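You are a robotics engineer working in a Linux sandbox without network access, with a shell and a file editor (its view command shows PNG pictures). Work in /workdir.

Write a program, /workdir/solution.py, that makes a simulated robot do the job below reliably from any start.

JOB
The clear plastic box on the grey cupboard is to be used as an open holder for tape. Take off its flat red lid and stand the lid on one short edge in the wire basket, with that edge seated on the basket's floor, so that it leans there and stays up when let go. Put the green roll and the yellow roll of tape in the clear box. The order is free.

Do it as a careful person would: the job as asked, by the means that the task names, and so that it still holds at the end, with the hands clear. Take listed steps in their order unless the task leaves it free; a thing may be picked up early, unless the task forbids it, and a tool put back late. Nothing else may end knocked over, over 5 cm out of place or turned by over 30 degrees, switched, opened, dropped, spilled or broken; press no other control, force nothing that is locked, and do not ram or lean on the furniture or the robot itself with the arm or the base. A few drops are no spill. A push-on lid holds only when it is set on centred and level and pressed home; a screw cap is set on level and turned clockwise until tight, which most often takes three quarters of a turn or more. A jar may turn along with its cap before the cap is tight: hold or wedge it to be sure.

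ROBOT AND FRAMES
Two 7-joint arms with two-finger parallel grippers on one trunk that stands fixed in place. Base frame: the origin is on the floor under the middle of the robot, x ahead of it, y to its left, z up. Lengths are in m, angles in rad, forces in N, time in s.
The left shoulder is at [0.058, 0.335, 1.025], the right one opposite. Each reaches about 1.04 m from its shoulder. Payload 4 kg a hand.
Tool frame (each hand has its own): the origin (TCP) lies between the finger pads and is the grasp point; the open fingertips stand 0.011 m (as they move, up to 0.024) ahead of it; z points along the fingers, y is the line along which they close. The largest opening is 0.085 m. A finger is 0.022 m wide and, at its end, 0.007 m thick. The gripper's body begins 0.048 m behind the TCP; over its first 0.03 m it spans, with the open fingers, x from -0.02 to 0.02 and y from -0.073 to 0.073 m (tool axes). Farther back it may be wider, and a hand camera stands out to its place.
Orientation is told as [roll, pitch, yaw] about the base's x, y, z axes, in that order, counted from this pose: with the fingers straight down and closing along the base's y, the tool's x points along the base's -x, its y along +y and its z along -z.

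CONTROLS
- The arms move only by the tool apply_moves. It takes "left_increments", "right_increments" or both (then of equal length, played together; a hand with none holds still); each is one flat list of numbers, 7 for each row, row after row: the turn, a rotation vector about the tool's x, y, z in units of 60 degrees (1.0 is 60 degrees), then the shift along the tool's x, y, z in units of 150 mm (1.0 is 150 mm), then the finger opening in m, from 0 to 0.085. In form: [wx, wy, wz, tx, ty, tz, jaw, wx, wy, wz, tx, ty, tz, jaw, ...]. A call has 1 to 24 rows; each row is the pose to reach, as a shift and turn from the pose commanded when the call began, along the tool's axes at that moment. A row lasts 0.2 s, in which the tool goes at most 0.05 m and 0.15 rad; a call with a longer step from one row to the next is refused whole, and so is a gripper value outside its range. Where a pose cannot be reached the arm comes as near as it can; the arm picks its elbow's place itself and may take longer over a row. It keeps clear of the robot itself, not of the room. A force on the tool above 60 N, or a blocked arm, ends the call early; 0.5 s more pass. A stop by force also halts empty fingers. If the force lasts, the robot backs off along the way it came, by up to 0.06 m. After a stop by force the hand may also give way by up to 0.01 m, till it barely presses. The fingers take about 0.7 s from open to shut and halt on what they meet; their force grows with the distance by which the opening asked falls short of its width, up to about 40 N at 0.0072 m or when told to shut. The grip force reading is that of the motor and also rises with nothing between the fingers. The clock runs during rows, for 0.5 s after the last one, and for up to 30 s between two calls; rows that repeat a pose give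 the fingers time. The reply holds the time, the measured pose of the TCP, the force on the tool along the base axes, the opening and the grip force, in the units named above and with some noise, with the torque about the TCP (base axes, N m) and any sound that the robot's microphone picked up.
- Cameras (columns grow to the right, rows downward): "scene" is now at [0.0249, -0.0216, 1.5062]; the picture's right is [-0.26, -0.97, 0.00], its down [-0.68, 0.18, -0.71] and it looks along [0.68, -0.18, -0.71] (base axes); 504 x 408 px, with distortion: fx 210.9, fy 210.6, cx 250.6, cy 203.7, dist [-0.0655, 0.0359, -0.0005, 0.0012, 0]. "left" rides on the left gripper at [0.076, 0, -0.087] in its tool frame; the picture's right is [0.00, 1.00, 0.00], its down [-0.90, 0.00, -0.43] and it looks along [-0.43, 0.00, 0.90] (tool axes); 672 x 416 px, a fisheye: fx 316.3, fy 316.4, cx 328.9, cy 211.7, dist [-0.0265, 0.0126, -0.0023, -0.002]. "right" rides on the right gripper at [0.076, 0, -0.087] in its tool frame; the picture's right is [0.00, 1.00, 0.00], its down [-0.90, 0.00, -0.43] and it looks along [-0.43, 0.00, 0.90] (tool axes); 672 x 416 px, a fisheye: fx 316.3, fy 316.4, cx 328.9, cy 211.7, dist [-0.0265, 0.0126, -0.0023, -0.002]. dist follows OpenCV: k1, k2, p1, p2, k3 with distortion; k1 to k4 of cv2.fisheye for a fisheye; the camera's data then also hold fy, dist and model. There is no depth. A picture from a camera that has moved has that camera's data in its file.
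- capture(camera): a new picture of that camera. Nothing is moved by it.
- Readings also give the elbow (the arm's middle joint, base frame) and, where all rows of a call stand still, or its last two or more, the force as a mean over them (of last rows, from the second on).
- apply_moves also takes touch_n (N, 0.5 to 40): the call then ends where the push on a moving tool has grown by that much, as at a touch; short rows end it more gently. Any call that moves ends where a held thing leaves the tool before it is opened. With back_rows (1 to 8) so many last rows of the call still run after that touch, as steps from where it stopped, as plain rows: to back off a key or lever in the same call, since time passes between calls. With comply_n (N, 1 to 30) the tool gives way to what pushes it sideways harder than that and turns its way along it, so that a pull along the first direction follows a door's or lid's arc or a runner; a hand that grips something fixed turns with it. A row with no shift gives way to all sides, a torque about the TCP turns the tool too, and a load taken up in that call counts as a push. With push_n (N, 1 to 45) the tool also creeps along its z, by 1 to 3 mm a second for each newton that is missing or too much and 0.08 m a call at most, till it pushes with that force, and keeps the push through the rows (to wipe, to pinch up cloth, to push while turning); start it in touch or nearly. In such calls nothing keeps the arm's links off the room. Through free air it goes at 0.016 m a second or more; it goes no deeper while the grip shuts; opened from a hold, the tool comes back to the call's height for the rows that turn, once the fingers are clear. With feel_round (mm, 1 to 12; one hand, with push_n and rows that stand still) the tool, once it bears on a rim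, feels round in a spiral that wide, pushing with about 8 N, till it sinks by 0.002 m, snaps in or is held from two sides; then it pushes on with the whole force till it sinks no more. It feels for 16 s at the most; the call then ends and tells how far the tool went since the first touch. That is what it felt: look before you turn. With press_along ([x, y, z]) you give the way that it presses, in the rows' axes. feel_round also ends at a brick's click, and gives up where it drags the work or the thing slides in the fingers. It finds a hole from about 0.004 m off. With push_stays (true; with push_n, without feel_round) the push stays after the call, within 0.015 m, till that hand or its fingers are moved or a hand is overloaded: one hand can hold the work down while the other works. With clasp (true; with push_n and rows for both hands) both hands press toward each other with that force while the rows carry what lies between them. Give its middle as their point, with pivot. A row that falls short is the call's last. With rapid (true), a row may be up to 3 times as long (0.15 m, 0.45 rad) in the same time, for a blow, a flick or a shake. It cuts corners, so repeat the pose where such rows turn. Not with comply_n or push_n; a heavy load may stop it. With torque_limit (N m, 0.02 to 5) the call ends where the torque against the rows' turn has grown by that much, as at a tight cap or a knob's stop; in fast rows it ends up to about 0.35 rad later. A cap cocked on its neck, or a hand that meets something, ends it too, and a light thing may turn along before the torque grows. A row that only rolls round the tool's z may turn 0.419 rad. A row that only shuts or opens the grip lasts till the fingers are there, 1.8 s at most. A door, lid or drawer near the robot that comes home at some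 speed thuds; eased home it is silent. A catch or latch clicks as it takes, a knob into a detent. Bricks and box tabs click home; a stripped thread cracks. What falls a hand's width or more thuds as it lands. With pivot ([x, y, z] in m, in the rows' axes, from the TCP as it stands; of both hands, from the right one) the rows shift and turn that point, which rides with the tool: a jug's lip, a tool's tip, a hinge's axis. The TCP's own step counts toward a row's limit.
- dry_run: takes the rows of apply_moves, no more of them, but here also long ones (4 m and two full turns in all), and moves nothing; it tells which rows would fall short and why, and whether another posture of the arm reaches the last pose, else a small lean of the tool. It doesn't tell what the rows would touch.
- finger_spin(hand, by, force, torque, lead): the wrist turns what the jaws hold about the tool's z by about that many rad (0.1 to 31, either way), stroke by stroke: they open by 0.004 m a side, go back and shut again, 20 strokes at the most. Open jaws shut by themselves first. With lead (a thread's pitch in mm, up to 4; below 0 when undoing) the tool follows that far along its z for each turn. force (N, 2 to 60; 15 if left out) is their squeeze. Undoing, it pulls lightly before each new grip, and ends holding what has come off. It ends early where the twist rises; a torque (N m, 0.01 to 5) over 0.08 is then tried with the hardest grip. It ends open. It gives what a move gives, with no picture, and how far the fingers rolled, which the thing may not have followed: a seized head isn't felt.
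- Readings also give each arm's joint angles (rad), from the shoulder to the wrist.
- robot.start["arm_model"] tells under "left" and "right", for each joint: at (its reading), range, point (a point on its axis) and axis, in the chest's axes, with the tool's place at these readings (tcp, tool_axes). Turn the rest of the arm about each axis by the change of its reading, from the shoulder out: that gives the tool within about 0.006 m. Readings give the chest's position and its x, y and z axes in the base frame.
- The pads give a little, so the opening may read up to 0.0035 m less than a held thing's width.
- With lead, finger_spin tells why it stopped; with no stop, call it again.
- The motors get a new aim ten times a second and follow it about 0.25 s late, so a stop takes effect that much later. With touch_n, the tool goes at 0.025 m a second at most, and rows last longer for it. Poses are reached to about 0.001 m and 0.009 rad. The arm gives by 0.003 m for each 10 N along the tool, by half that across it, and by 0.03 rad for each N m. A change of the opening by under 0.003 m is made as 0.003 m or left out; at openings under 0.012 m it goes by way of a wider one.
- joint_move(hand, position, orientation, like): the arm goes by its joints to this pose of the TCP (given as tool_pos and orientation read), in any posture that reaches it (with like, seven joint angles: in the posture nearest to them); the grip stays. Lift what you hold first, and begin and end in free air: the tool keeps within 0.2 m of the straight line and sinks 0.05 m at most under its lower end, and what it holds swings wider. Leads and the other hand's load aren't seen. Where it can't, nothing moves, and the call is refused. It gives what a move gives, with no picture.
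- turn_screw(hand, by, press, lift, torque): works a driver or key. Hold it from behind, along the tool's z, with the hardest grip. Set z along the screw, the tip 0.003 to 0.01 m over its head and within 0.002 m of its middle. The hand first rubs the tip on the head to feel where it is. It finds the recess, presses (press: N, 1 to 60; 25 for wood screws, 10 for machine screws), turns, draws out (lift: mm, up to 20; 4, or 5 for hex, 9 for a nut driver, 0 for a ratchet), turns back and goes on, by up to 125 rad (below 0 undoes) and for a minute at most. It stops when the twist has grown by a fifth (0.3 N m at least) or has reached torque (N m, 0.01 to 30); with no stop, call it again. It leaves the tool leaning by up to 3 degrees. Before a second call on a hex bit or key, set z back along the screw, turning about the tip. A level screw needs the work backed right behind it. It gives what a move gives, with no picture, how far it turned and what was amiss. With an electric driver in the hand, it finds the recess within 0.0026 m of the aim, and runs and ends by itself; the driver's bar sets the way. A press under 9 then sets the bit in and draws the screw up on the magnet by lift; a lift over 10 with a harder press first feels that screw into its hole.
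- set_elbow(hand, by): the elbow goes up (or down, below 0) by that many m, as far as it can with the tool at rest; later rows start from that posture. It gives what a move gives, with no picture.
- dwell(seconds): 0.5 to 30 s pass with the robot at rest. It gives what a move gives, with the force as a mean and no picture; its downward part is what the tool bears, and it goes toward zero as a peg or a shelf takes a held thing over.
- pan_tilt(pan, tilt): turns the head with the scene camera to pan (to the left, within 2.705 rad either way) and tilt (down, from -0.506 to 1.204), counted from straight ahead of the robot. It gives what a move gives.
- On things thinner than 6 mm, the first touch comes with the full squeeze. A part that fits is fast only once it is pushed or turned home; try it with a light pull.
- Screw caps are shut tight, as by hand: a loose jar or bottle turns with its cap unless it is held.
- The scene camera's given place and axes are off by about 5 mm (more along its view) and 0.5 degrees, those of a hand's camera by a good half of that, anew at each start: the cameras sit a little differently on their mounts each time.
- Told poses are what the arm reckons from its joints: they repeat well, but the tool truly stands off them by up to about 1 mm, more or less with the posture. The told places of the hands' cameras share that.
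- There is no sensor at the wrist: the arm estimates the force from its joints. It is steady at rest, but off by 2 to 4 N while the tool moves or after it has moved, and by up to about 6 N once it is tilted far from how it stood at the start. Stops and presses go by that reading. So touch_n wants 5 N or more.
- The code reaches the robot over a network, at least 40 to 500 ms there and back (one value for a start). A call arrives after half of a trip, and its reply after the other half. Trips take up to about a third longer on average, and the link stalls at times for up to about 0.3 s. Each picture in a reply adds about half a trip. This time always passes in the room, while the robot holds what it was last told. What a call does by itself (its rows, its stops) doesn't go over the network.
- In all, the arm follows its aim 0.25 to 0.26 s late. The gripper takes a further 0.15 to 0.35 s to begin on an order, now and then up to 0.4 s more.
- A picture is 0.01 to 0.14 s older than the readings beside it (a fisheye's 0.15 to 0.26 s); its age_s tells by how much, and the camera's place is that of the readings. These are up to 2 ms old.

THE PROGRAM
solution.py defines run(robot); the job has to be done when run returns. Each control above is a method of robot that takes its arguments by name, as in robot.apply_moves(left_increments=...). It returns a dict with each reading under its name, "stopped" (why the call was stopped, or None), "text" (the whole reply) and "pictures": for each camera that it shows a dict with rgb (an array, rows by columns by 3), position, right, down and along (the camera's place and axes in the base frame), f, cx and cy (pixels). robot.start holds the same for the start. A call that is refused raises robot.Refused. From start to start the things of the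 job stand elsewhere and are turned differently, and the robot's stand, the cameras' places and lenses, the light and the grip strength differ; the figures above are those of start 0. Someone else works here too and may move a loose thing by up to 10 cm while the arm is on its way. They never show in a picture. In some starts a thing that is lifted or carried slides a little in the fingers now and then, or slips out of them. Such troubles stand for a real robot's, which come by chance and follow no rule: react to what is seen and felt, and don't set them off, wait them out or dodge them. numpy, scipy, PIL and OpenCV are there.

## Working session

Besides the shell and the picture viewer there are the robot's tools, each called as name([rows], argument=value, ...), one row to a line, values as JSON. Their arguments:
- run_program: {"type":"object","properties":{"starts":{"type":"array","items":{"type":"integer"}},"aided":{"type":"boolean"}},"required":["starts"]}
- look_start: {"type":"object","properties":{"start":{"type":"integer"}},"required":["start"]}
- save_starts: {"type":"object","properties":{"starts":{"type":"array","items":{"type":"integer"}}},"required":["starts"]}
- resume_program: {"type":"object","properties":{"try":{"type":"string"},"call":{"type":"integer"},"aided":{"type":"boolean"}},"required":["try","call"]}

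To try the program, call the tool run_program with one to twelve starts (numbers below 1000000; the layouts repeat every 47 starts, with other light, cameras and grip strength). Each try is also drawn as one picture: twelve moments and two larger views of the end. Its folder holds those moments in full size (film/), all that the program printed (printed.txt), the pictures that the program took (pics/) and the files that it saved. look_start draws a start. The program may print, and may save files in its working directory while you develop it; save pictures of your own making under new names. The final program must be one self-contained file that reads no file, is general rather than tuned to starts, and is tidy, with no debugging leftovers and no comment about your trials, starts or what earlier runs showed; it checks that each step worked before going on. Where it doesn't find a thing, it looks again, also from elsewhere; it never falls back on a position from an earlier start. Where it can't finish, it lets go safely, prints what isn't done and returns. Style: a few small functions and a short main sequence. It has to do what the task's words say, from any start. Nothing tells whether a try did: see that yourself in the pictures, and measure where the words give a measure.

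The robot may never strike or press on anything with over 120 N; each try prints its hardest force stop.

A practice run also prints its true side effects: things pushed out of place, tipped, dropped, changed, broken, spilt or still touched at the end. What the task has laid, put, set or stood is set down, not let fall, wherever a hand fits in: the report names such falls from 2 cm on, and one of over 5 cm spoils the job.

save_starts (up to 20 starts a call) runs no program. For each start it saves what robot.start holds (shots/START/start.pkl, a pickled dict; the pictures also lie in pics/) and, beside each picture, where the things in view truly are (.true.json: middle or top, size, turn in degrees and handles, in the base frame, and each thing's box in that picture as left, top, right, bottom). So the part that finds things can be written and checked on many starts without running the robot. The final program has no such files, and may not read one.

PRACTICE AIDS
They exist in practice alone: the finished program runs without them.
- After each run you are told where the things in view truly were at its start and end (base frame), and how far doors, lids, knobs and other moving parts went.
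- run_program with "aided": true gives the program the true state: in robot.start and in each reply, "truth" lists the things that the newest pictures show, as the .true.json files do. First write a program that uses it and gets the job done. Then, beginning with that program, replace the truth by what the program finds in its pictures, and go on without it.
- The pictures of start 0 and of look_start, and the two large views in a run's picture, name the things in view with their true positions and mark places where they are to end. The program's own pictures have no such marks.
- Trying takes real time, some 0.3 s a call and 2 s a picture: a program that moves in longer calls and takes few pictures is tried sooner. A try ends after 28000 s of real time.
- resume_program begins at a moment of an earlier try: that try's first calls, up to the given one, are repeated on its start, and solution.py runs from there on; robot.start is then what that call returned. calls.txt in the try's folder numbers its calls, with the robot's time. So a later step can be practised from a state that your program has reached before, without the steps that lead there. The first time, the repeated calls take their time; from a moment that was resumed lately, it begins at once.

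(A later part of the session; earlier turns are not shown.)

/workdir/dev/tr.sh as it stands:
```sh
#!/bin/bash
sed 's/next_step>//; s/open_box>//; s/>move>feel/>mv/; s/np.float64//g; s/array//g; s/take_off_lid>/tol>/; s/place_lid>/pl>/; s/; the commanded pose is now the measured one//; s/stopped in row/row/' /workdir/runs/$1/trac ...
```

run_program(starts=[9,10,12,13], aided=true)

```text
start 9: the program ran to its end; ended at 417 s after 171 calls; force stops 0; side effects: none; picture: runs/045_start9/film.png
truly, at the start (base frame, m): store box middle [0.756, 0.041, 0.83], turned 50.0 degrees; lid middle [0.756, 0.041, 0.859], turned 50.0 degrees; wire basket middle [0.828, 0.177, 0.83], turned -130.0 degrees; insulating tape middle [0.868, 0.01, 0.809], turned -45.0 degrees; insulating tape middle [0.443, -0.041, 0.809], turned 170.0 degrees; buffed ring middle [0.732, 0.209, 0.801], turned 160.0 degrees
truly, at the end (base frame, m): store box middle [0.759, 0.04, 0.83], turned 50.0 degrees; lid middle [0.571, -0.11, 0.818], turned -118.0 degrees; wire basket middle [0.828, 0.177, 0.83], turned -130.0 degrees; insulating tape middle [0.868, 0.01, 0.809], turned -45.0 degrees; insulating tape middle [0.443, -0.041, 0.809], turned 170.0 degrees
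truly, parts that move: cleaner timer dial turns from 0 (shut) to 150 (open) degrees: 0 at the start, 0 to 0 on the way, 0 at the end; cleaner lid turns from 0 (shut) to 105 (open) degrees: -0 at the start, -0 to -0 on the way, -0 at the end; cleaner start key slides from 0 (shut) to 2 (open) mm: -0 at the start, -0 to -0 on the way, -0 at the end; right low cupboard door turns from 0 (shut) to 108 (open) degrees: 0 at the start, 0 to 0 on the way, 0 at the end; top drawer slides from 0 (shut) to 315 (open) mm: 0 at the start, 0 to 0 on the way, 0 at the end
Trouble: drop here
Trouble: the fallen lid is out of reach
Trouble: the fallen lid is out of reach
Trouble: drop table
Trouble: the right hand did not get there: stopped in row 6 (right hand): the held thing left the tool; the commanded pose is now the measured one
Trouble: the fallen lid is out of reach
Not done: the lid is not standing in the basket; the green roll is not in the box; the yellow roll is not in the box

start 10: the program ran to its end; ended at 258 s after 116 calls; force stops 0; side effects: none; picture: runs/045_start10/film.png
truly, at the start (base frame, m): store box middle [0.845, 0.071, 0.83], turned 51.0 degrees; lid middle [0.845, 0.071, 0.859], turned 51.0 degrees; wire basket middle [0.914, 0.208, 0.83], turned -129.0 degrees; insulating tape middle [0.712, -0.041, 0.809], turned -14.0 degrees; insulating tape middle [0.632, 0.049, 0.809], turned -6.0 degrees
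truly, at the end (base frame, m): store box middle [0.827, 0.048, 0.83], turned 51.0 degrees; lid middle [0.922, 0.061, 0.838], turned 74.0 degrees; wire basket middle [0.914, 0.208, 0.83], turned -129.0 degrees; insulating tape middle [0.633, -0.074, 0.809], turned -15.0 degrees; insulating tape middle [0.632, 0.049, 0.809], turned -6.0 degrees
truly, parts that move: cleaner lid turns from 0 (shut) to 105 (open) degrees: -0 at the start, -0 to -0 on the way, -0 at the end; cleaner timer dial turns from 0 (shut) to 150 (open) degrees: 0 at the start, 0 to 0 on the way, 0 at the end; cleaner start key slides from 0 (shut) to 2 (open) mm: -0 at the start, -0 to -0 on the way, -0 at the end; right low cupboard door turns from 0 (shut) to 108 (open) degrees: 0 at the start, 0 to 0 on the way, 0 at the end
Trouble: the right hand did not get there: stopped in row 18 (right hand): the force on the tool changed by as much as was asked; the commanded pose now lies on the row's line, as far along as the tool got
Trouble: drop here
Trouble: the fallen lid is out of reach
Trouble: the fallen lid is out of reach
Trouble: the fallen lid is out of reach
Not done: the lid is not standing in the basket; the green roll is not in the box; the yellow roll is not in the box

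start 12: the program ran to its end; ended at 665 s after 276 calls; force stops 3, the hardest at 67 N; side effects: store box/cap on the floor; picture: runs/045_start12/film.png
truly, at the start (base frame, m): store box middle [0.8, 0.043, 0.83], turned 47.0 degrees; lid middle [0.8, 0.043, 0.859], turned 47.0 degrees; wire basket middle [0.926, 0.137, 0.83], turned 129.0 degrees; insulating tape middle [0.633, 0.061, 0.809], turned 24.0 degrees; insulating tape middle [0.566, -0.169, 0.809], turned -58.0 degrees
truly, at the end (base frame, m): store box middle [0.804, 0.038, 0.83], turned 46.0 degrees; lid middle [0.199, 0.701, 0.008], turned -75.0 degrees; wire basket middle [0.926, 0.137, 0.83], turned 129.0 degrees; insulating tape middle [0.64, 0.068, 0.809], turned 23.0 degrees; insulating tape middle [0.566, -0.169, 0.809], turned -58.0 degrees; buffed ring middle [0.784, 0.212, 0.801], turned 157.0 degrees; buffed ring middle [0.815, 0.228, 0.801], turned 57.0 degrees; buffed ring middle [0.83, 0.262, 0.801], turned -43.0 degrees
truly, parts that move: cleaner timer dial turns from 0 (shut) to 150 (open) degrees: 0 at the start, 0 to 0 on the way, 0 at the end; cleaner lid turns from 0 (shut) to 105 (open) degrees: -0 at the start, -0 to -0 on the way, -0 at the end; cleaner start key slides from 0 (shut) to 2 (open) mm: -0 at the start, -0 to -0 on the way, -0 at the end; right low cupboard door turns from 0 (shut) to 108 (open) degrees: 0 at the start, 0 to 0 on the way, 0 at the end; top drawer slides from 0 (shut) to 315 (open) mm: 0 at the start, 0 to 0 on the way, 0 at the end
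Trouble: drop here
Trouble: drop table
Trouble: drop flip
Trouble: the right hand did not get there: stopped in row 10 (left hand): the arm was blocked (hand on the other arm); the commanded pose is now the measured one
Trouble: the left hand did not get there: out of reach
Trouble: the left hand did not get there: out of reach
Trouble: the left hand did not get there: out of reach
Trouble: the left hand did not get there: out of reach
Trouble: the left hand did not get there: out of reach
Trouble: the left hand did not get there: out of reach
Trouble: the left hand did not get there: out of reach
Trouble: the left hand did not get there: out of reach
Trouble: the left hand did not get there: out of reach
Trouble: the lid does not stay up
Trouble: there is no free viewpoint
Trouble: there is no free viewpoint
Trouble: there is no free viewpoint
Not done: the lid is not standing in the basket; the green roll is not in the box; the yellow roll is not in the box

start 13: the program ran to its end; ended at 659 s after 304 calls; force stops 0; side effects: none; picture: runs/045_start13/film.png
truly, at the start (base frame, m): store box middle [0.78, -0.094, 0.83], turned 43.0 degrees; lid middle [0.78, -0.094, 0.859], turned 43.0 degrees; wire basket middle [0.876, 0.01, 0.83], turned 136.0 degrees; insulating tape middle [0.615, -0.105, 0.809], turned -49.0 degrees; insulating tape middle [0.544, -0.203, 0.809], turned 36.0 degrees
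truly, at the end (base frame, m): store box middle [0.785, -0.095, 0.83], turned 40.0 degrees; lid middle [0.848, 0.024, 0.901], turned -133.0 degrees; wire basket middle [0.876, 0.01, 0.83], turned 135.0 degrees; insulating tape middle [0.814, -0.07, 0.813], turned -72.0 degrees; insulating tape middle [0.756, -0.119, 0.813], turned -55.0 degrees; buffed ring middle [0.775, 0.076, 0.801], turned 153.0 degrees; buffed ring middle [0.807, 0.09, 0.801], turned 53.0 degrees; buffed ring middle [0.824, 0.123, 0.801], turned -47.0 degrees; cleaner timer dial middle [0.942, 0.186, 0.862], turned to 0.0 degrees (shut 0.0, open 150.0); cleaner lid middle [1.034, 0.147, 0.926], turned to -0.0 degrees (shut 0.0, open 105.0); cleaner start key middle [1.002, 0.228, 0.856], slid to -0.0 (shut 0.0, open 0.002); ultrasonic cleaner middle [1.028, 0.153, 0.861], turned -137.0 degrees
truly, parts that move: cleaner timer dial turns from 0 (shut) to 150 (open) degrees: 0 at the start, 0 to 0 on the way, 0 at the end; cleaner lid turns from 0 (shut) to 105 (open) degrees: -0 at the start, -0 to -0 on the way, -0 at the end; cleaner start key slides from 0 (shut) to 2 (open) mm: -0 at the start, -0 to -0 on the way, -0 at the end; right low cupboard door turns from 0 (shut) to 108 (open) degrees: 0 at the start, 0 to 0 on the way, 0 at the end; top drawer slides from 0 (shut) to 315 (open) mm: 0 at the start, 0 to 0 on the way, 0 at the end
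Trouble: drop here
Trouble: drop table
Trouble: drop flip
The job is done.
```

```bash
cd /workdir && python dev/sum.py 045; for s in 9 10 12; do echo; echo == $s; dev/tr.sh 045_start$s 230 | grep -E "SCENE|TROUBLE|= lid|EV pick|handover" | uniq | head -60; done
```

```text
045_start9 touch7.0 PEEL(0,T,-1N,0.017) g2/1 w0.0167 !!drop here !!the fallen lid is out of reach !!the fallen lid is out of reach pick left [ 0.045  0.063 -0.009] [ 0.   -0.77 -0.64] g29/35 w0.0205 !!drop table pick right [ 0.02   0.063 -0.009] [ 0.   -0.77 -0.64] g30/38 w0.0205 STOP@151:place_lid>carry>move:the held thing left the tool !!the right hand did not get there: stopped in row 6 (right hand): the held thing  !!the fallen lid is out of reach
045_start10 REFUSED@1 g/r STOP@18:move_roll>pick_roll>move:the force on the tool change !!the right hand did not get there: stopped in row 18 (right hand): the force on t touch6.7 PEEL(0,T,-1N,0.017) g2/2 w0.0168 !!drop here !!the fallen lid is out of reach !!the fallen lid is out of reach !!the fallen lid is out of reach
045_start12 touch5.3 PEEL(0,T,-0N,0.017) g2/0 w0.0167 !!drop here pick left [-0.     0.063 -0.009] [ 0.   -0.85 -0.53] g22/28 w0.0205 !!drop table pick left [-0.     0.063 -0.009] [ 0.   -0.85 -0.53] g13/17 w0.0181 !!drop flip pick left [ 0.     0.048 -0.03 ] [0. 0. 1.] g2/3 w0.0027 STOP@159:place_lid>hand_over>travel:the arm was blocked (forearm REFUSED@160 REFUSED@161 g1/1 STOP@173:place_lid>hand_over>move:the arm was blocked (hand on !!the right hand did not get there: stopped in row 10 (left hand): the arm was blo STOP@179:place_lid>hand_over>travel:the arm was blocked (forearm !!the left hand did not get there: out of reach STOP@185:place_lid>hand_over>travel:the force on the tool passed !!the left hand did not get there: out of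 reach STOP@191:place_lid>hand_over>travel:the arm was blocked (forearm !!the left hand did not get there: out of reach STOP@197:place_lid>hand_over>travel:the arm was blocked (forearm !!the left hand did not get there: out of reach STOP@203:place_lid>hand_over>travel:the force on the tool passed !!the left hand did not get there: out of reach STOP@209:place_lid>hand_over>travel:the arm was blocked (forearm REFUSED@210 !!the left hand did not get there: out of reach STOP@216:place_lid>hand_over>travel:the arm was blocked (hand on STOP@217:place_lid>hand_over>travel:the force on the tool passed !!the left hand did not get there: out of reach STOP@222:place_lid>hand_over>travel:the arm was blocked (forearm REFUSED@223 !!the left hand did not get there: out of reach STOP@229:place_lid>hand_over>travel:the arm was blocked (hand on !!the left hand did not get there: out of reach !!the lid does not stay up heard@236: 'thud', 'har !!there is no free viewpoint !!there is no free viewpoint !!there is no free viewpoint
045_start13 g/r b0 touch5.6 PEEL(0,T,0N,0.017) g2/1 w0.0167 !!drop here pick left [-0.     0.063 -0.009] [ 0.   -0.85 -0.53] g19/24 w0.0199 !!drop table pick right [-0.     0.063 -0.009] [ 0.   -0.77 -0.64] g29/37 w0.0203 !!drop flip pick left [-0.    -0.048 -0.03 ] [0. 0. 1.] g2/2 w0.0029 STOP@189:place_lid>hand_over>travel:the arm was blocked (forearm g1/1 g5/2 g1/0 s[37,-15,20,-121,8,-12] o[37,-15,20,-121,8,-12] g/r b4 y/r b5

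== 9
     = lid [0.756, 0.041, 0.859] y50.0 t0 [0.851, 0.868]
# SCENE green[31, -85, 0]y2z1.00 yellow[-277, 214, 0]y22z1.00 basket[133, 53, 0]y-0z1.00 lid[-16, 21, 68]y-1z1.00 box[-16, 21, 0]y-1z1.00 missing 
     = lid [0.767, 0.033, 0.866] y50.0 t12 [0.847, 0.884]
     = lid [0.769, 0.031, 0.866] y50.0 t12 [0.847, 0.884]
     = lid [0.772, 0.028, 0.895] y50.0 t11 [0.877, 0.913]
     = lid [0.772, 0.028, 0.92] y50.0 t11 [0.902, 0.938]
     = lid [0.778, 0.023, 0.864] y47.0 t13 [0.845, 0.884]
# TROUBLE drop here
# SCENE green[-239, 235, 21]y-0z0.43 yellow[-266, 187, 0]y-10z1.00 basket[149, 34, 0]y0z1.00 box[-1, 2, 0]y0z1.00 lid[-1, -28, 73]y-3z0.97 missing 
# TROUBLE the fallen lid is out of reach
# SCENE green[49, -101, 0]y-30z1.00 yellow[-263, 189, 0]y37z1.00 basket[148, 34, 0]y0z1.00 box[-1, 2, 0]y0z1.00 lid[-1, -28, 74]y-3z0.97 missing 
# TROUBLE the fallen lid is out of reach
# SCENE green[49, -101, 0]y-29z1.00 yellow[-264, 189, 0]y13z1.00 basket[149, 34, 0]y0z1.00 box[-1, 2, 0]y0z1.00 lid[-1, -28, 74]y-3z0.97 missing 
# EV pick left [ 0.045  0.063 -0.009] [ 0.   -0.77 -0.64]
     = lid [0.78, 0.02, 0.864] y46.0 t18 [0.84, 0.889]
     = lid [0.78, 0.021, 0.945] y46.0 t18 [0.92, 0.969]
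     = lid [0.78, 0.021, 0.972] y46.0 t18 [0.948, 0.997]
     = lid [0.555, -0.114, 0.883] y46.0 t18 [0.858, 0.907]
     = lid [0.551, -0.071, 0.818] y47.0 t0 [0.81, 0.827]
# TROUBLE drop table
# SCENE green[49, -102, 0]y-20z1.00 yellow[-264, 190, 0]y65z1.00 basket[149, 35, 0]y0z1.00 box[0, 1, 0]y0z1.00 lid[-217, 86, 27]y-3z1.00 missing 
# EV pick right [ 0.02   0.063 -0.009] [ 0.   -0.77 -0.64]
     = lid [0.553, -0.074, 0.819] y46.0 t2 [0.809, 0.83]
     = lid [0.553, -0.074, 0.9] y46.0 t2 [0.889, 0.91]
     = lid [0.553, -0.075, 0.962] y46.0 t3 [0.952, 0.973]
     = lid [0.582, -0.038, 0.958] y136.0 t67 [0.865, 1.051]
     = lid [0.556, -0.021, 0.921] y-134.0 t100 [0.87, 0.972]
     = lid [0.57, -0.11, 0.82] y-119.0 t1 [0.81, 0.83]
# TROUBLE the right hand did not get there: row 6 (right hand): the held thing left the tool
     = lid [0.571, -0.11, 0.818] y-118.0 t0 [0.81, 0.827]
# SCENE green[49, -102, 0]y-18z1.00 yellow[-263, 190, 0]y56z1.00 basket[149, 34, 0]y0z1.00 box[0, 1, 0]y0z1.00 lid[-235, 45, 27]y12z1.00 missing 
# TROUBLE the fallen lid is out of reach

== 10
     = lid [0.845, 0.071, 0.859] y51.0 t0 [0.851, 0.868]
# SCENE green[-164, 27, 0]y58z1.00 yellow[-143, 146, 0]y-30z1.00 basket[159, 22, 0]y-1z1.00 lid[7, -9, 68]y-1z1.00 box[7, -9, 0]y-1z1.00 missing 
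# TROUBLE the right hand did not get there: row 18 (right hand): the force on the tool changed by as much as was asked; the commanded pose now lies on the row's line, as far along as the tool got
# SCENE green[-246, 72, 0]y-2z1.00 yellow[-152, 152, 0]y16z1.00 basket[150, 35, 0]y0z1.00 lid[1, 1, 68]y0z1.00 box[1, 1, 0]y0z1.00 missing 
     = lid [0.855, 0.063, 0.866] y51.0 t12 [0.847, 0.884]
     = lid [0.857, 0.062, 0.865] y51.0 t12 [0.847, 0.884]
     = lid [0.86, 0.059, 0.893] y51.0 t12 [0.875, 0.912]
     = lid [0.859, 0.059, 0.918] y51.0 t12 [0.899, 0.937]
     = lid [0.922, 0.061, 0.838] y74.0 t40 [0.8, 0.875]
# TROUBLE drop here
# SCENE green[-247, 73, 0]y100z1.00 yellow[-152, 152, 0]y-29z1.00 basket[150, 35, 0]y0z1.00 box[-29, 2, 0]y0z1.00 lid[45, -71, 44]y24z0.77 missing 
# TROUBLE the fallen lid is out of reach
# SCENE green[-246, 72, 0]y97z1.00 yellow[-152, 152, 0]y-14z1.00 basket[150, 36, 0]y1z1.00 box[-29, 2, 0]y0z1.00 lid[45, -70, 44]y24z0.78 missing 
# TROUBLE the fallen lid is out of reach
# SCENE green[-246, 72, 0]y5z1.00 yellow[-152, 152, 0]y-21z1.00 basket[150, 35, 0]y0z1.00 box[-29, 2, 0]y0z1.00 lid[45, -70, 44]y24z0.77 missing 
# TROUBLE the fallen lid is out of reach

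== 12
     = lid [0.8, 0.043, 0.859] y47.0 t0 [0.851, 0.868]
# SCENE green[-113, 141, 0]y-43z1.00 yellow[-327, 30, 0]y126z1.00 basket[143, -19, 0]y82z1.00 lid[-11, 5, 68]y0z1.00 box[-11, 5, 0]y0z1.00 missing 
     = lid [0.81, 0.034, 0.866] y47.0 t12 [0.847, 0.884]
     = lid [0.813, 0.031, 0.866] y46.0 t12 [0.847, 0.884]
     = lid [0.816, 0.027, 0.895] y46.0 t12 [0.877, 0.913]
     = lid [0.816, 0.027, 0.92] y46.0 t12 [0.902, 0.939]
     = lid [0.819, 0.023, 0.868] y41.0 t16 [0.842, 0.894]
# TROUBLE drop here
# SCENE green[-101, 136, 0]y-44z1.00 yellow[-316, 25, 0]y133z1.00 basket[155, -22, 0]y83z1.00 box[-2, 1, 0]y0z1.00 lid[0, -28, 74]y-5z0.96 missing 
# EV pick left [-0.     0.063 -0.009] [ 0.   -0.85 -0.53]
     = lid [0.822, 0.02, 0.868] y41.0 t20 [0.839, 0.896]
     = lid [0.822, 0.021, 0.948] y41.0 t20 [0.919, 0.977]
     = lid [0.821, 0.021, 0.977] y41.0 t20 [0.948, 1.006]
     = lid [0.525, -0.042, 0.883] y41.0 t20 [0.854, 0.912]
     = lid [0.517, -0.052, 0.818] y13.0 t0 [0.81, 0.827]
# TROUBLE drop table
# SCENE green[-101, 136, 0]y-45z1.00 yellow[-316, 25, 0]y-32z1.00 basket[155, -23, 0]y82z1.00 box[0, -2, 0]y-1z1.00 lid[-263, 142, 28]y-33z1.00 missing 
# EV pick left [-0.     0.063 -0.009] [ 0.   -0.85 -0.53]
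     = lid [0.518, -0.058, 0.82] y13.0 t4 [0.809, 0.831]
     = lid [0.518, -0.057, 0.889] y13.0 t15 [0.869, 0.91]
     = lid [0.517, -0.058, 0.97] y13.0 t15 [0.949, 0.991]
     = lid [0.53, -0.048, 0.96] y103.0 t81 [0.862, 1.058]
     = lid [0.518, -0.043, 0.949] y-167.0 t132 [0.905, 0.993]
     = lid [0.529, -0.05, 0.896] y-167.0 t132 [0.852, 0.94]
     = lid [0.536, -0.034, 0.808] y-131.0 t180 [0.8, 0.817]
# TROUBLE drop flip
# SCENE green[-101, 136, 0]y-47z1.00 yellow[-316, 26, 0]y126z1.00 basket[154, -23, 0]y82z1.00 box[0, -2, 0]y-1z1.00 lid[-236, 141, 2]y2z-1.00 missing 
# EV pick left [ 0.     0.048 -0.03 ] [0. 0. 1.]
     = lid [0.537, -0.033, 0.887] y-131.0 t180 [0.878, 0.896]
# handover [-0.2   0.16  0.15] [-0.9567 -0.291   0.    ] [-0. -0. -1.]
     = lid [0.538, -0.032, 0.885] y-131.0 t179 [0.875, 0.894]
     = lid [0.539, -0.031, 0.883] y-132.0 t179 [0.873, 0.893]
     = lid [0.547, 0.008, 0.958] y-162.0 t178 [0.947, 0.969]
     = lid [0.548, 0.011, 0.952] y-163.0 t178 [0.941, 0.963]
     = lid [0.535, 0.021, 0.867] y-163.0 t171 [0.845, 0.889]
# TROUBLE the right hand did not get there: row 10 (left hand): the arm was blocked (hand on the other arm)
     = lid [0.535, 0.021, 0.869] y-163.0 t171 [0.847, 0.891]
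# handover [-0.2   0.16  0.15] [-0.9567 -0.291   0.    ] [-0. -0. -1.]
     = lid [0.523, 0.033, 0.817] y-164.0 t170 [0.8, 0.834]
# TROUBLE the left hand did not get there: out of reach
# handover [-0.2   0.16  0.15] [-0.9567 -0.291   0.    ] [-0. -0. -1.]
     = lid [0.525, 0.033, 0.817] y-164.0 t169 [0.8, 0.835]
     = lid [0.518, 0.042, 0.82] y-165.0 t166 [0.8, 0.839]
# TROUBLE the left hand did not get there: out of reach
     = lid [0.517, 0.044, 0.82] y-165.0 t166 [0.8, 0.84]
# handover [-0.2   0.16  0.15] [-0.9567 -0.291   0.    ] [-0. -0. -1.]
     = lid [0.511, 0.054, 0.824] y-165.0 t162 [0.799, 0.849]
# TROUBLE the left hand did not get there: out of reach
# handover [-0.2   0.16  0.15] [-0.9567 -0.291   0.    ] [-0. -0. -1.]
     = lid [0.506, 0.065, 0.829] y-166.0 t158 [0.799, 0.858]
# TROUBLE the left hand did not get there: out of reach
# handover [-0.2   0.16  0.15] [-0.9567 -0.291   0.    ] [-0. -0. -1.]
     = lid [0.5, 0.075, 0.833] y-166.0 t155 [0.798, 0.868]
# TROUBLE the left hand did not get there: out of reach
# handover [-0.2   0.16  0.15] [-0.9567 -0.291   0.    ] [-0. -0. -1.]
     = lid [0.494, 0.085, 0.838] y-166.0 t151 [0.798, 0.878]
# TROUBLE the left hand did not get there: out of reach
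# handover [-0.2   0.16  0.15] [-0.9567 -0.291   0.    ] [-0. -0. -1.]
     = lid [0.488, 0.094, 0.842] y-166.0 t147 [0.797, 0.886]
# TROUBLE the left hand did not get there: out of reach
```

View /workdir/runs/045_start12/film.png

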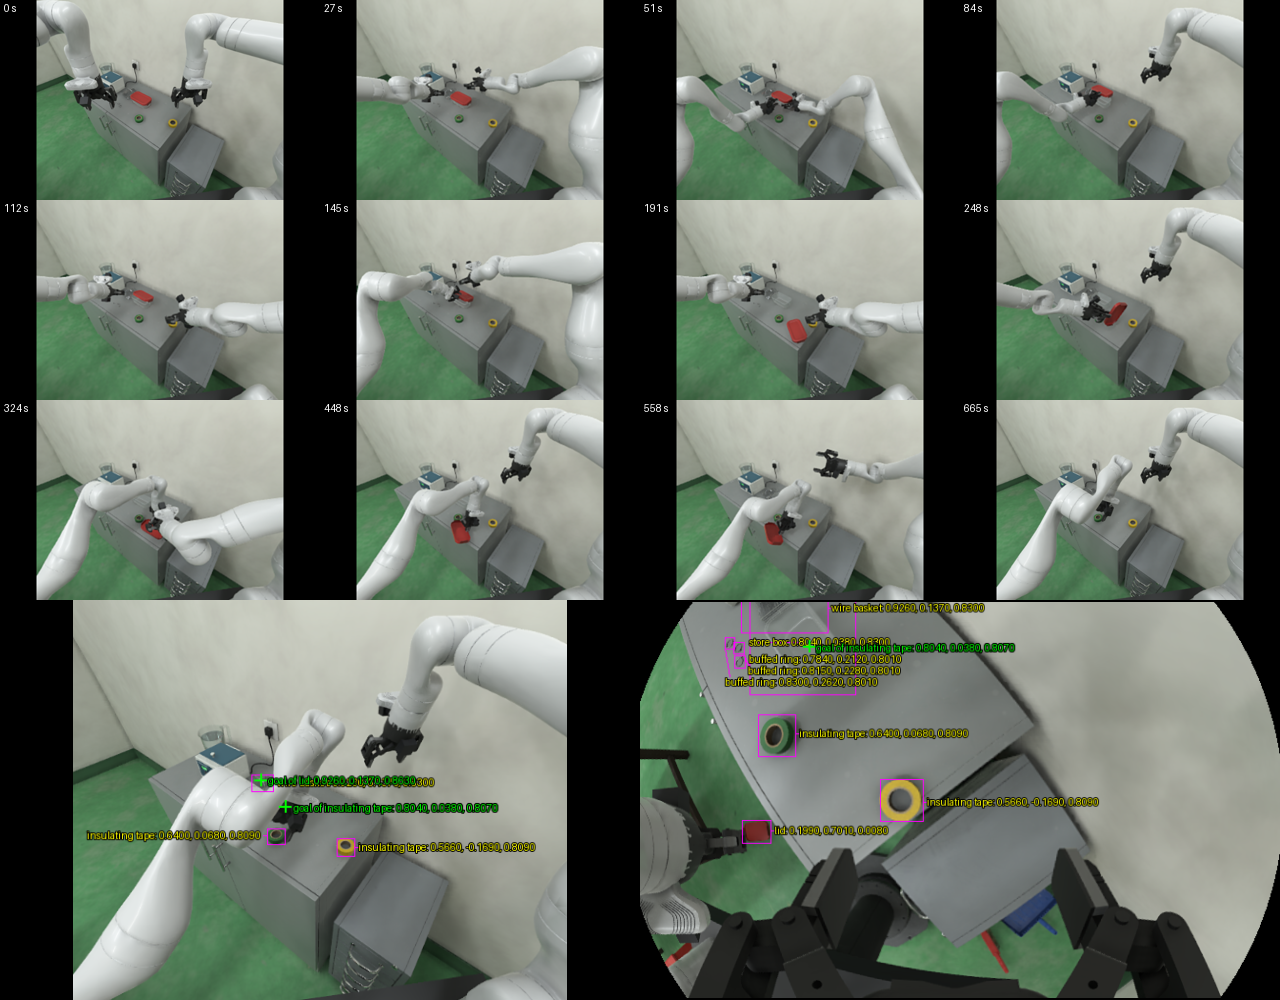

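```bash
cd /workdir && Q=1 dev/tr.sh 045_start12 260 | awk '$1>=150 && $1<=186 || /handover|TROUBLE/' | grep -v capture | sed -n 4,45p; echo; Q=1 dev/tr.sh 045_start13 260 | awk '$1>=186 && $1<=196'; dev/tr.sh 045_start10 260 | head -3
```

```text
150 t323.6 pick_lid>feel left p[0.5733,-0.0651,0.8314] F[0.6,1.3,0.5] w0.0297 g0.1 q[0.6,1.0,-0.2,0.9,0.2,1.2,1.5]
151 t325.2 pick_lid>grip left p[0.5735,-0.0649,0.8304] F[0.1,0.8,-0.1] w0.0027 g31.4 q[0.6,1.0,-0.2,0.9,0.2,1.2,1.5]
152 t329.7 pick_lid>mv left p[0.5733,-0.0638,0.9091] F[1.2,0.4,0.8] w0.0027 g31.6 q[0.6,0.9,-0.2,0.8,0.2,1.4,1.6]
154 tNone pick_lid>both_pictures>picture left PIC25
156 tNone pick_lid>both_pictures>picture right PIC26
157 t333.0 pick_lid>rest>rise>mv right p[0.4116,-0.0581,1.0436] F[2.6,2.4,2.6] w0.0853 g0.2 q[-0.1,0.2,-1.3,2.2,1.4,0.9,-2.0]
158 t339.4 pick_lid>rest>swing right p[0.5761,-0.2501,1.1478] F[2.3,0.9,0.9] w0.0853 g0.1 q[0.1,0.3,-0.0,1.3,0.0,1.3,-0.0]
# handover [-0.2   0.16  0.15] [-0.9567 -0.291   0.    ] [-0. -0. -1.]
159 t347.9 pl>place_lid>hand_over>travel>swing right p[0.6773,-0.2004,1.2243] F[3.0,3.1,1.8] w0.0853 g0.1 q[-0.4,0.6,-0.1,1.5,1.5,-1.4,0.2] UNLIKE[-0.4, 0.7, -0.3, 1.8, 1.8, -1.5, 0.9] STOP stopped (right hand): the arm was blocked (forearm on something outsid
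160 joint_move pl>place_lid>hand_over>travel>swing REFUSED it found no way there; nothing moved
161 joint_move pl>place_lid>hand_over>travel>swing REFUSED it found no way there; nothing moved
162 tNone pl>place_lid>hand_over>travel>swing>can_go right every row is in reach
163 t350.6 pl>place_lid>hand_over>travel>swing>mv right p[0.5098,-0.113,1.1056] F[1.8,-0.7,1.7] w0.0848 g0.1 q[-0.3,0.7,-0.2,1.8,1.8,-1.6,0.9] X{'hardest press of base, trunk or arm so far': '63 N', 'stops so far': 1}
164 t351.4 pl>place_lid>hand_over>travel>mv right p[0.5094,-0.1125,1.1055] F[2.1,0.3,2.4] w0.0848 g0.2 q[-0.3,0.7,-0.2,1.8,1.8,-1.6,0.9] X{'hardest press of base, trunk or arm so far': '63 N', 'stops so far': 1}
165 t352.2 pl>place_lid>hand_over>carry>mv left p[0.5744,-0.0613,0.9059] F[0.1,1.5,-4.0] w0.0027 g31.6 q[0.6,0.9,-0.2,0.9,0.2,1.4,1.6] X{'hardest press of base, trunk or arm so far': '63 N', 'stops so far': 1}
166 tNone pl>place_lid>hand_over>carry>can_go left every row is in reach
167 t353.8 pl>place_lid>hand_over>carry>mv left p[0.5627,-0.0373,0.9785] F[0.7,0.3,0.6] w0.0027 g32.0 q[0.5,0.9,-0.3,0.7,0.3,1.6,2.1] X{'hardest press of base, trunk or arm so far': '63 N', 'stops so far': 1}
168 t354.9 pl>place_lid>hand_over>both_pictures>picture None X{'hardest press of base, trunk or arm so far': '63 N', 'stops so far': 1}
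169 tNone pl>place_lid>hand_over>both_pictures>picture left PIC27
170 t356.2 pl>place_lid>hand_over>both_pictures>picture None X{'hardest press of base, trunk or arm so far': '63 N', 'stops so far': 1}
171 tNone pl>place_lid>hand_over>both_pictures>picture right PIC28
172 t358.0 pl>place_lid>hand_over>grip right p[0.5096,-0.1133,1.1087] F[0.1,-0.3,6.5] w0.0464 g4.1 q[-0.3,0.7,-0.2,1.8,1.8,-1.6,0.9] X{'hardest press of base, trunk or arm so far': '63 N', 'stops so far': 1}
173 t360.5 pl>place_lid>hand_over>mv right p[0.5133,-0.1162,1.0175] F[3.1,2.1,-0.9] w0.0456 g0.6 q[-0.3,0.9,-0.2,1.8,1.8,-1.6,1.1] STOP row 10 (left hand): the arm was blocked (hand on the other arm) X{'hardest press of base, trunk or arm so far': '63 N', 'sto
# TROUBLE the right hand did not get there: row 10 (left hand): the arm was blocked (hand on the other arm)
174 t361.9 pl>place_lid>let_go>draw_back>grip right p[0.5125,-0.1156,1.0183] F[3.1,2.4,0.9] w0.0613 g0.1 q[-0.3,0.9,-0.2,1.8,1.8,-1.6,1.1] X{'hardest press of base, trunk or arm so far': '63 N', 'stops so far': 2}
175 t364.9 pl>place_lid>let_go>draw_back>feel right p[0.5135,-0.1746,1.017] F[1.6,4.0,0.0] w0.0613 g0.0 q[-0.4,0.9,-0.2,1.7,1.9,-1.7,1.1] X{'hardest press of base, trunk or arm so far': '63 N', 'stops so far': 2}
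176 t366.2 pl>place_lid>let_go>rest>rise>mv right p[0.512,-0.1731,1.1079] F[2.3,2.8,-2.7] w0.0613 g0.0 q[-0.5,0.7,-0.2,1.7,1.9,-1.7,0.9] X{'hardest press of base, trunk or arm so far': '63 N', 'stops so far': 2}
177 t375.5 pl>place_lid>let_go>rest>swing right p[0.5762,-0.2502,1.1481] F[1.6,2.0,1.8] w0.0613 g0.2 q[0.1,0.2,-0.0,1.3,0.0,1.2,-0.0] X{'hardest press of base, trunk or arm so far': '63 N', 'stops so far': 2}
178 t377.1 pl>place_lid>let_go>grip right p[0.5762,-0.2502,1.1481] F[1.5,2.0,1.8] w0.0853 g0.0 q[0.1,0.2,-0.0,1.3,0.0,1.2,-0.0] X{'hardest press of base, trunk or arm so far': '63 N', 'stops so far': 2}
# handover [-0.2   0.16  0.15] [-0.9567 -0.291   0.    ] [-0. -0. -1.]
179 t386.3 pl>place_lid>hand_over>travel>swing right p[0.651,-0.2211,1.2419] F[2.3,3.6,1.2] w0.0853 g0.0 q[-0.7,0.6,-0.5,1.5,1.7,-1.3,0.3] UNLIKE[-0.4, 0.7, -0.3, 1.8, 1.8, -1.5, 0.9] STOP stopped (right hand): the arm was blocked (forearm on something outside
180 t388.6 pl>place_lid>hand_over>travel>swing right p[0.5093,-0.111,1.1038] F[3.1,2.2,-0.6] w0.0853 g0.1 q[-0.4,0.7,-0.3,1.8,1.8,-1.5,0.9] X{'hardest press of base, trunk or arm so far': '63 N', 'stops so far': 3}
181 t389.4 pl>place_lid>hand_over>travel>mv right p[0.5095,-0.1112,1.1043] F[2.8,2.3,-0.6] w0.0853 g0.0 q[-0.4,0.7,-0.3,1.8,1.8,-1.5,0.9] X{'hardest press of base, trunk or arm so far': '63 N', 'stops so far': 3}
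182 t390.7 pl>place_lid>hand_over>carry>mv left p[0.5395,-0.015,0.8298] F[4.7,-5.5,52.2] w0.0032 g32.1 q[0.5,1.1,-0.3,0.8,0.3,1.5,2.1] X{'hardest press of base, trunk or arm so far': '63 N', 'stops so far': 3}
# TROUBLE the left hand did not get there: out of reach
183 t401.3 pl>place_lid>let_go>rest>swing right p[0.576,-0.2498,1.1478] F[1.4,0.9,2.4] w0.0853 g0.0 q[0.1,0.3,-0.0,1.3,0.0,1.2,-0.0] X{'the left forearm leant on something, up to 6 N': '', 'hardest press of base, trunk or arm so far': '63 N', 'stops so far': 3
184 t402.3 pl>place_lid>let_go>grip right p[0.5759,-0.2499,1.1479] F[1.4,1.0,2.4] w0.0853 g0.0 q[0.1,0.3,-0.0,1.3,0.0,1.2,-0.0] X{'hardest press of base, trunk or arm so far': '63 N', 'stops so far': 3}
# handover [-0.2   0.16  0.15] [-0.9567 -0.291   0.    ] [-0. -0. -1.]
185 t406.6 pl>place_lid>hand_over>travel>swing right p[0.7116,-0.328,1.1526] F[-0.3,7.1,8.0] w0.0853 g0.0 q[0.2,0.3,0.1,1.7,0.7,0.3,0.4] UNLIKE[-0.4, 0.7, -0.3, 1.8, 1.8, -1.5, 0.9] STOP stopped (right hand): the force on the tool passed its limit at 60 N (the
186 t413.6 pl>place_lid>hand_over>travel>swing right p[0.5101,-0.1118,1.1041] F[1.8,3.5,-0.7] w0.0853 g0.0 q[-0.4,0.7,-0.3,1.7,1.8,-1.5,0.9] X{'hardest press of base, trunk or arm so far': '63 N', 'stops so far': '4, the hardest at 60 N'}
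# TROUBLE the left hand did not get there: out of reach
# handover [-0.2   0.16  0.15] [-0.9567 -0.291   0.    ] [-0. -0. -1.]

186 tNone pick_lid>both_pictures>picture right PIC29
187 t414.8 pick_lid>rest>rise>mv right p[0.5901,-0.1109,1.0441] F[-4.0,-0.9,1.6] w0.0851 g0.1 q[-0.3,0.6,-0.4,1.5,-0.8,1.0,1.8]
188 t420.7 pick_lid>rest>swing right p[0.5823,-0.3278,1.148] F[-0.6,-2.7,-2.0] w0.0851 g0.0 q[0.0,0.3,0.0,1.3,-0.0,1.3,0.0]
189 t430.7 pl>place_lid>hand_over>travel>swing right p[0.6613,-0.2256,1.1886] F[-4.1,-1.3,3.4] w0.0851 g0.1 q[-0.5,0.7,-0.2,1.3,1.8,-1.5,0.4] STOP stopped (right hand): the arm was blocked (forearm on something outside) X{'the right forearm leant on something,
190 t432.6 pl>place_lid>hand_over>travel>swing right p[0.5387,-0.1738,1.1046] F[-2.8,-0.3,4.1] w0.0851 g0.1 q[-0.5,0.8,-0.3,1.7,1.9,-1.6,0.8] X{'hardest press of base, trunk or arm so far': '66 N', 'stops so far': 1}
191 t433.4 pl>place_lid>hand_over>travel>mv right p[0.539,-0.1738,1.1045] F[-2.6,-0.3,4.5] w0.0851 g0.0 q[-0.5,0.8,-0.3,1.7,1.9,-1.6,0.8] X{'hardest press of base, trunk or arm so far': '66 N', 'stops so far': 1}
192 t434.2 pl>place_lid>hand_over>carry>mv left p[0.5667,0.0218,0.9102] F[-0.6,0.7,-1.0] w0.0029 g35.7 q[0.4,0.8,-0.2,1.1,0.2,1.2,-1.6] X{'hardest press of base, trunk or arm so far': '66 N', 'stops so far': 1}
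193 tNone pl>place_lid>hand_over>carry>can_go left every row is in reach
194 t436.3 pl>place_lid>hand_over>carry>mv left p[0.5746,-0.0106,0.9794] F[-1.2,0.4,-0.1] w0.0029 g36.0 q[0.4,0.8,-0.4,0.9,0.3,1.5,-0.9] X{'hardest press of base, trunk or arm so far': '66 N', 'stops so far': 1}
195 t437.4 pl>place_lid>hand_over>both_pictures>picture None X{'hardest press of base, trunk or arm so far': '66 N', 'stops so far': 1}
196 tNone pl>place_lid>hand_over>both_pictures>picture left PIC30
# fit spot 1.0 (([0.8354, 0.0698, 0.868 ]), (52.0), ([-0., -0.,  1.]))
# VIEW [ 0. 65.  0.] 0.0 0.06
1 joint_move survey>look_at>travel>swing REFUSED it found no way there; nothing moved
```

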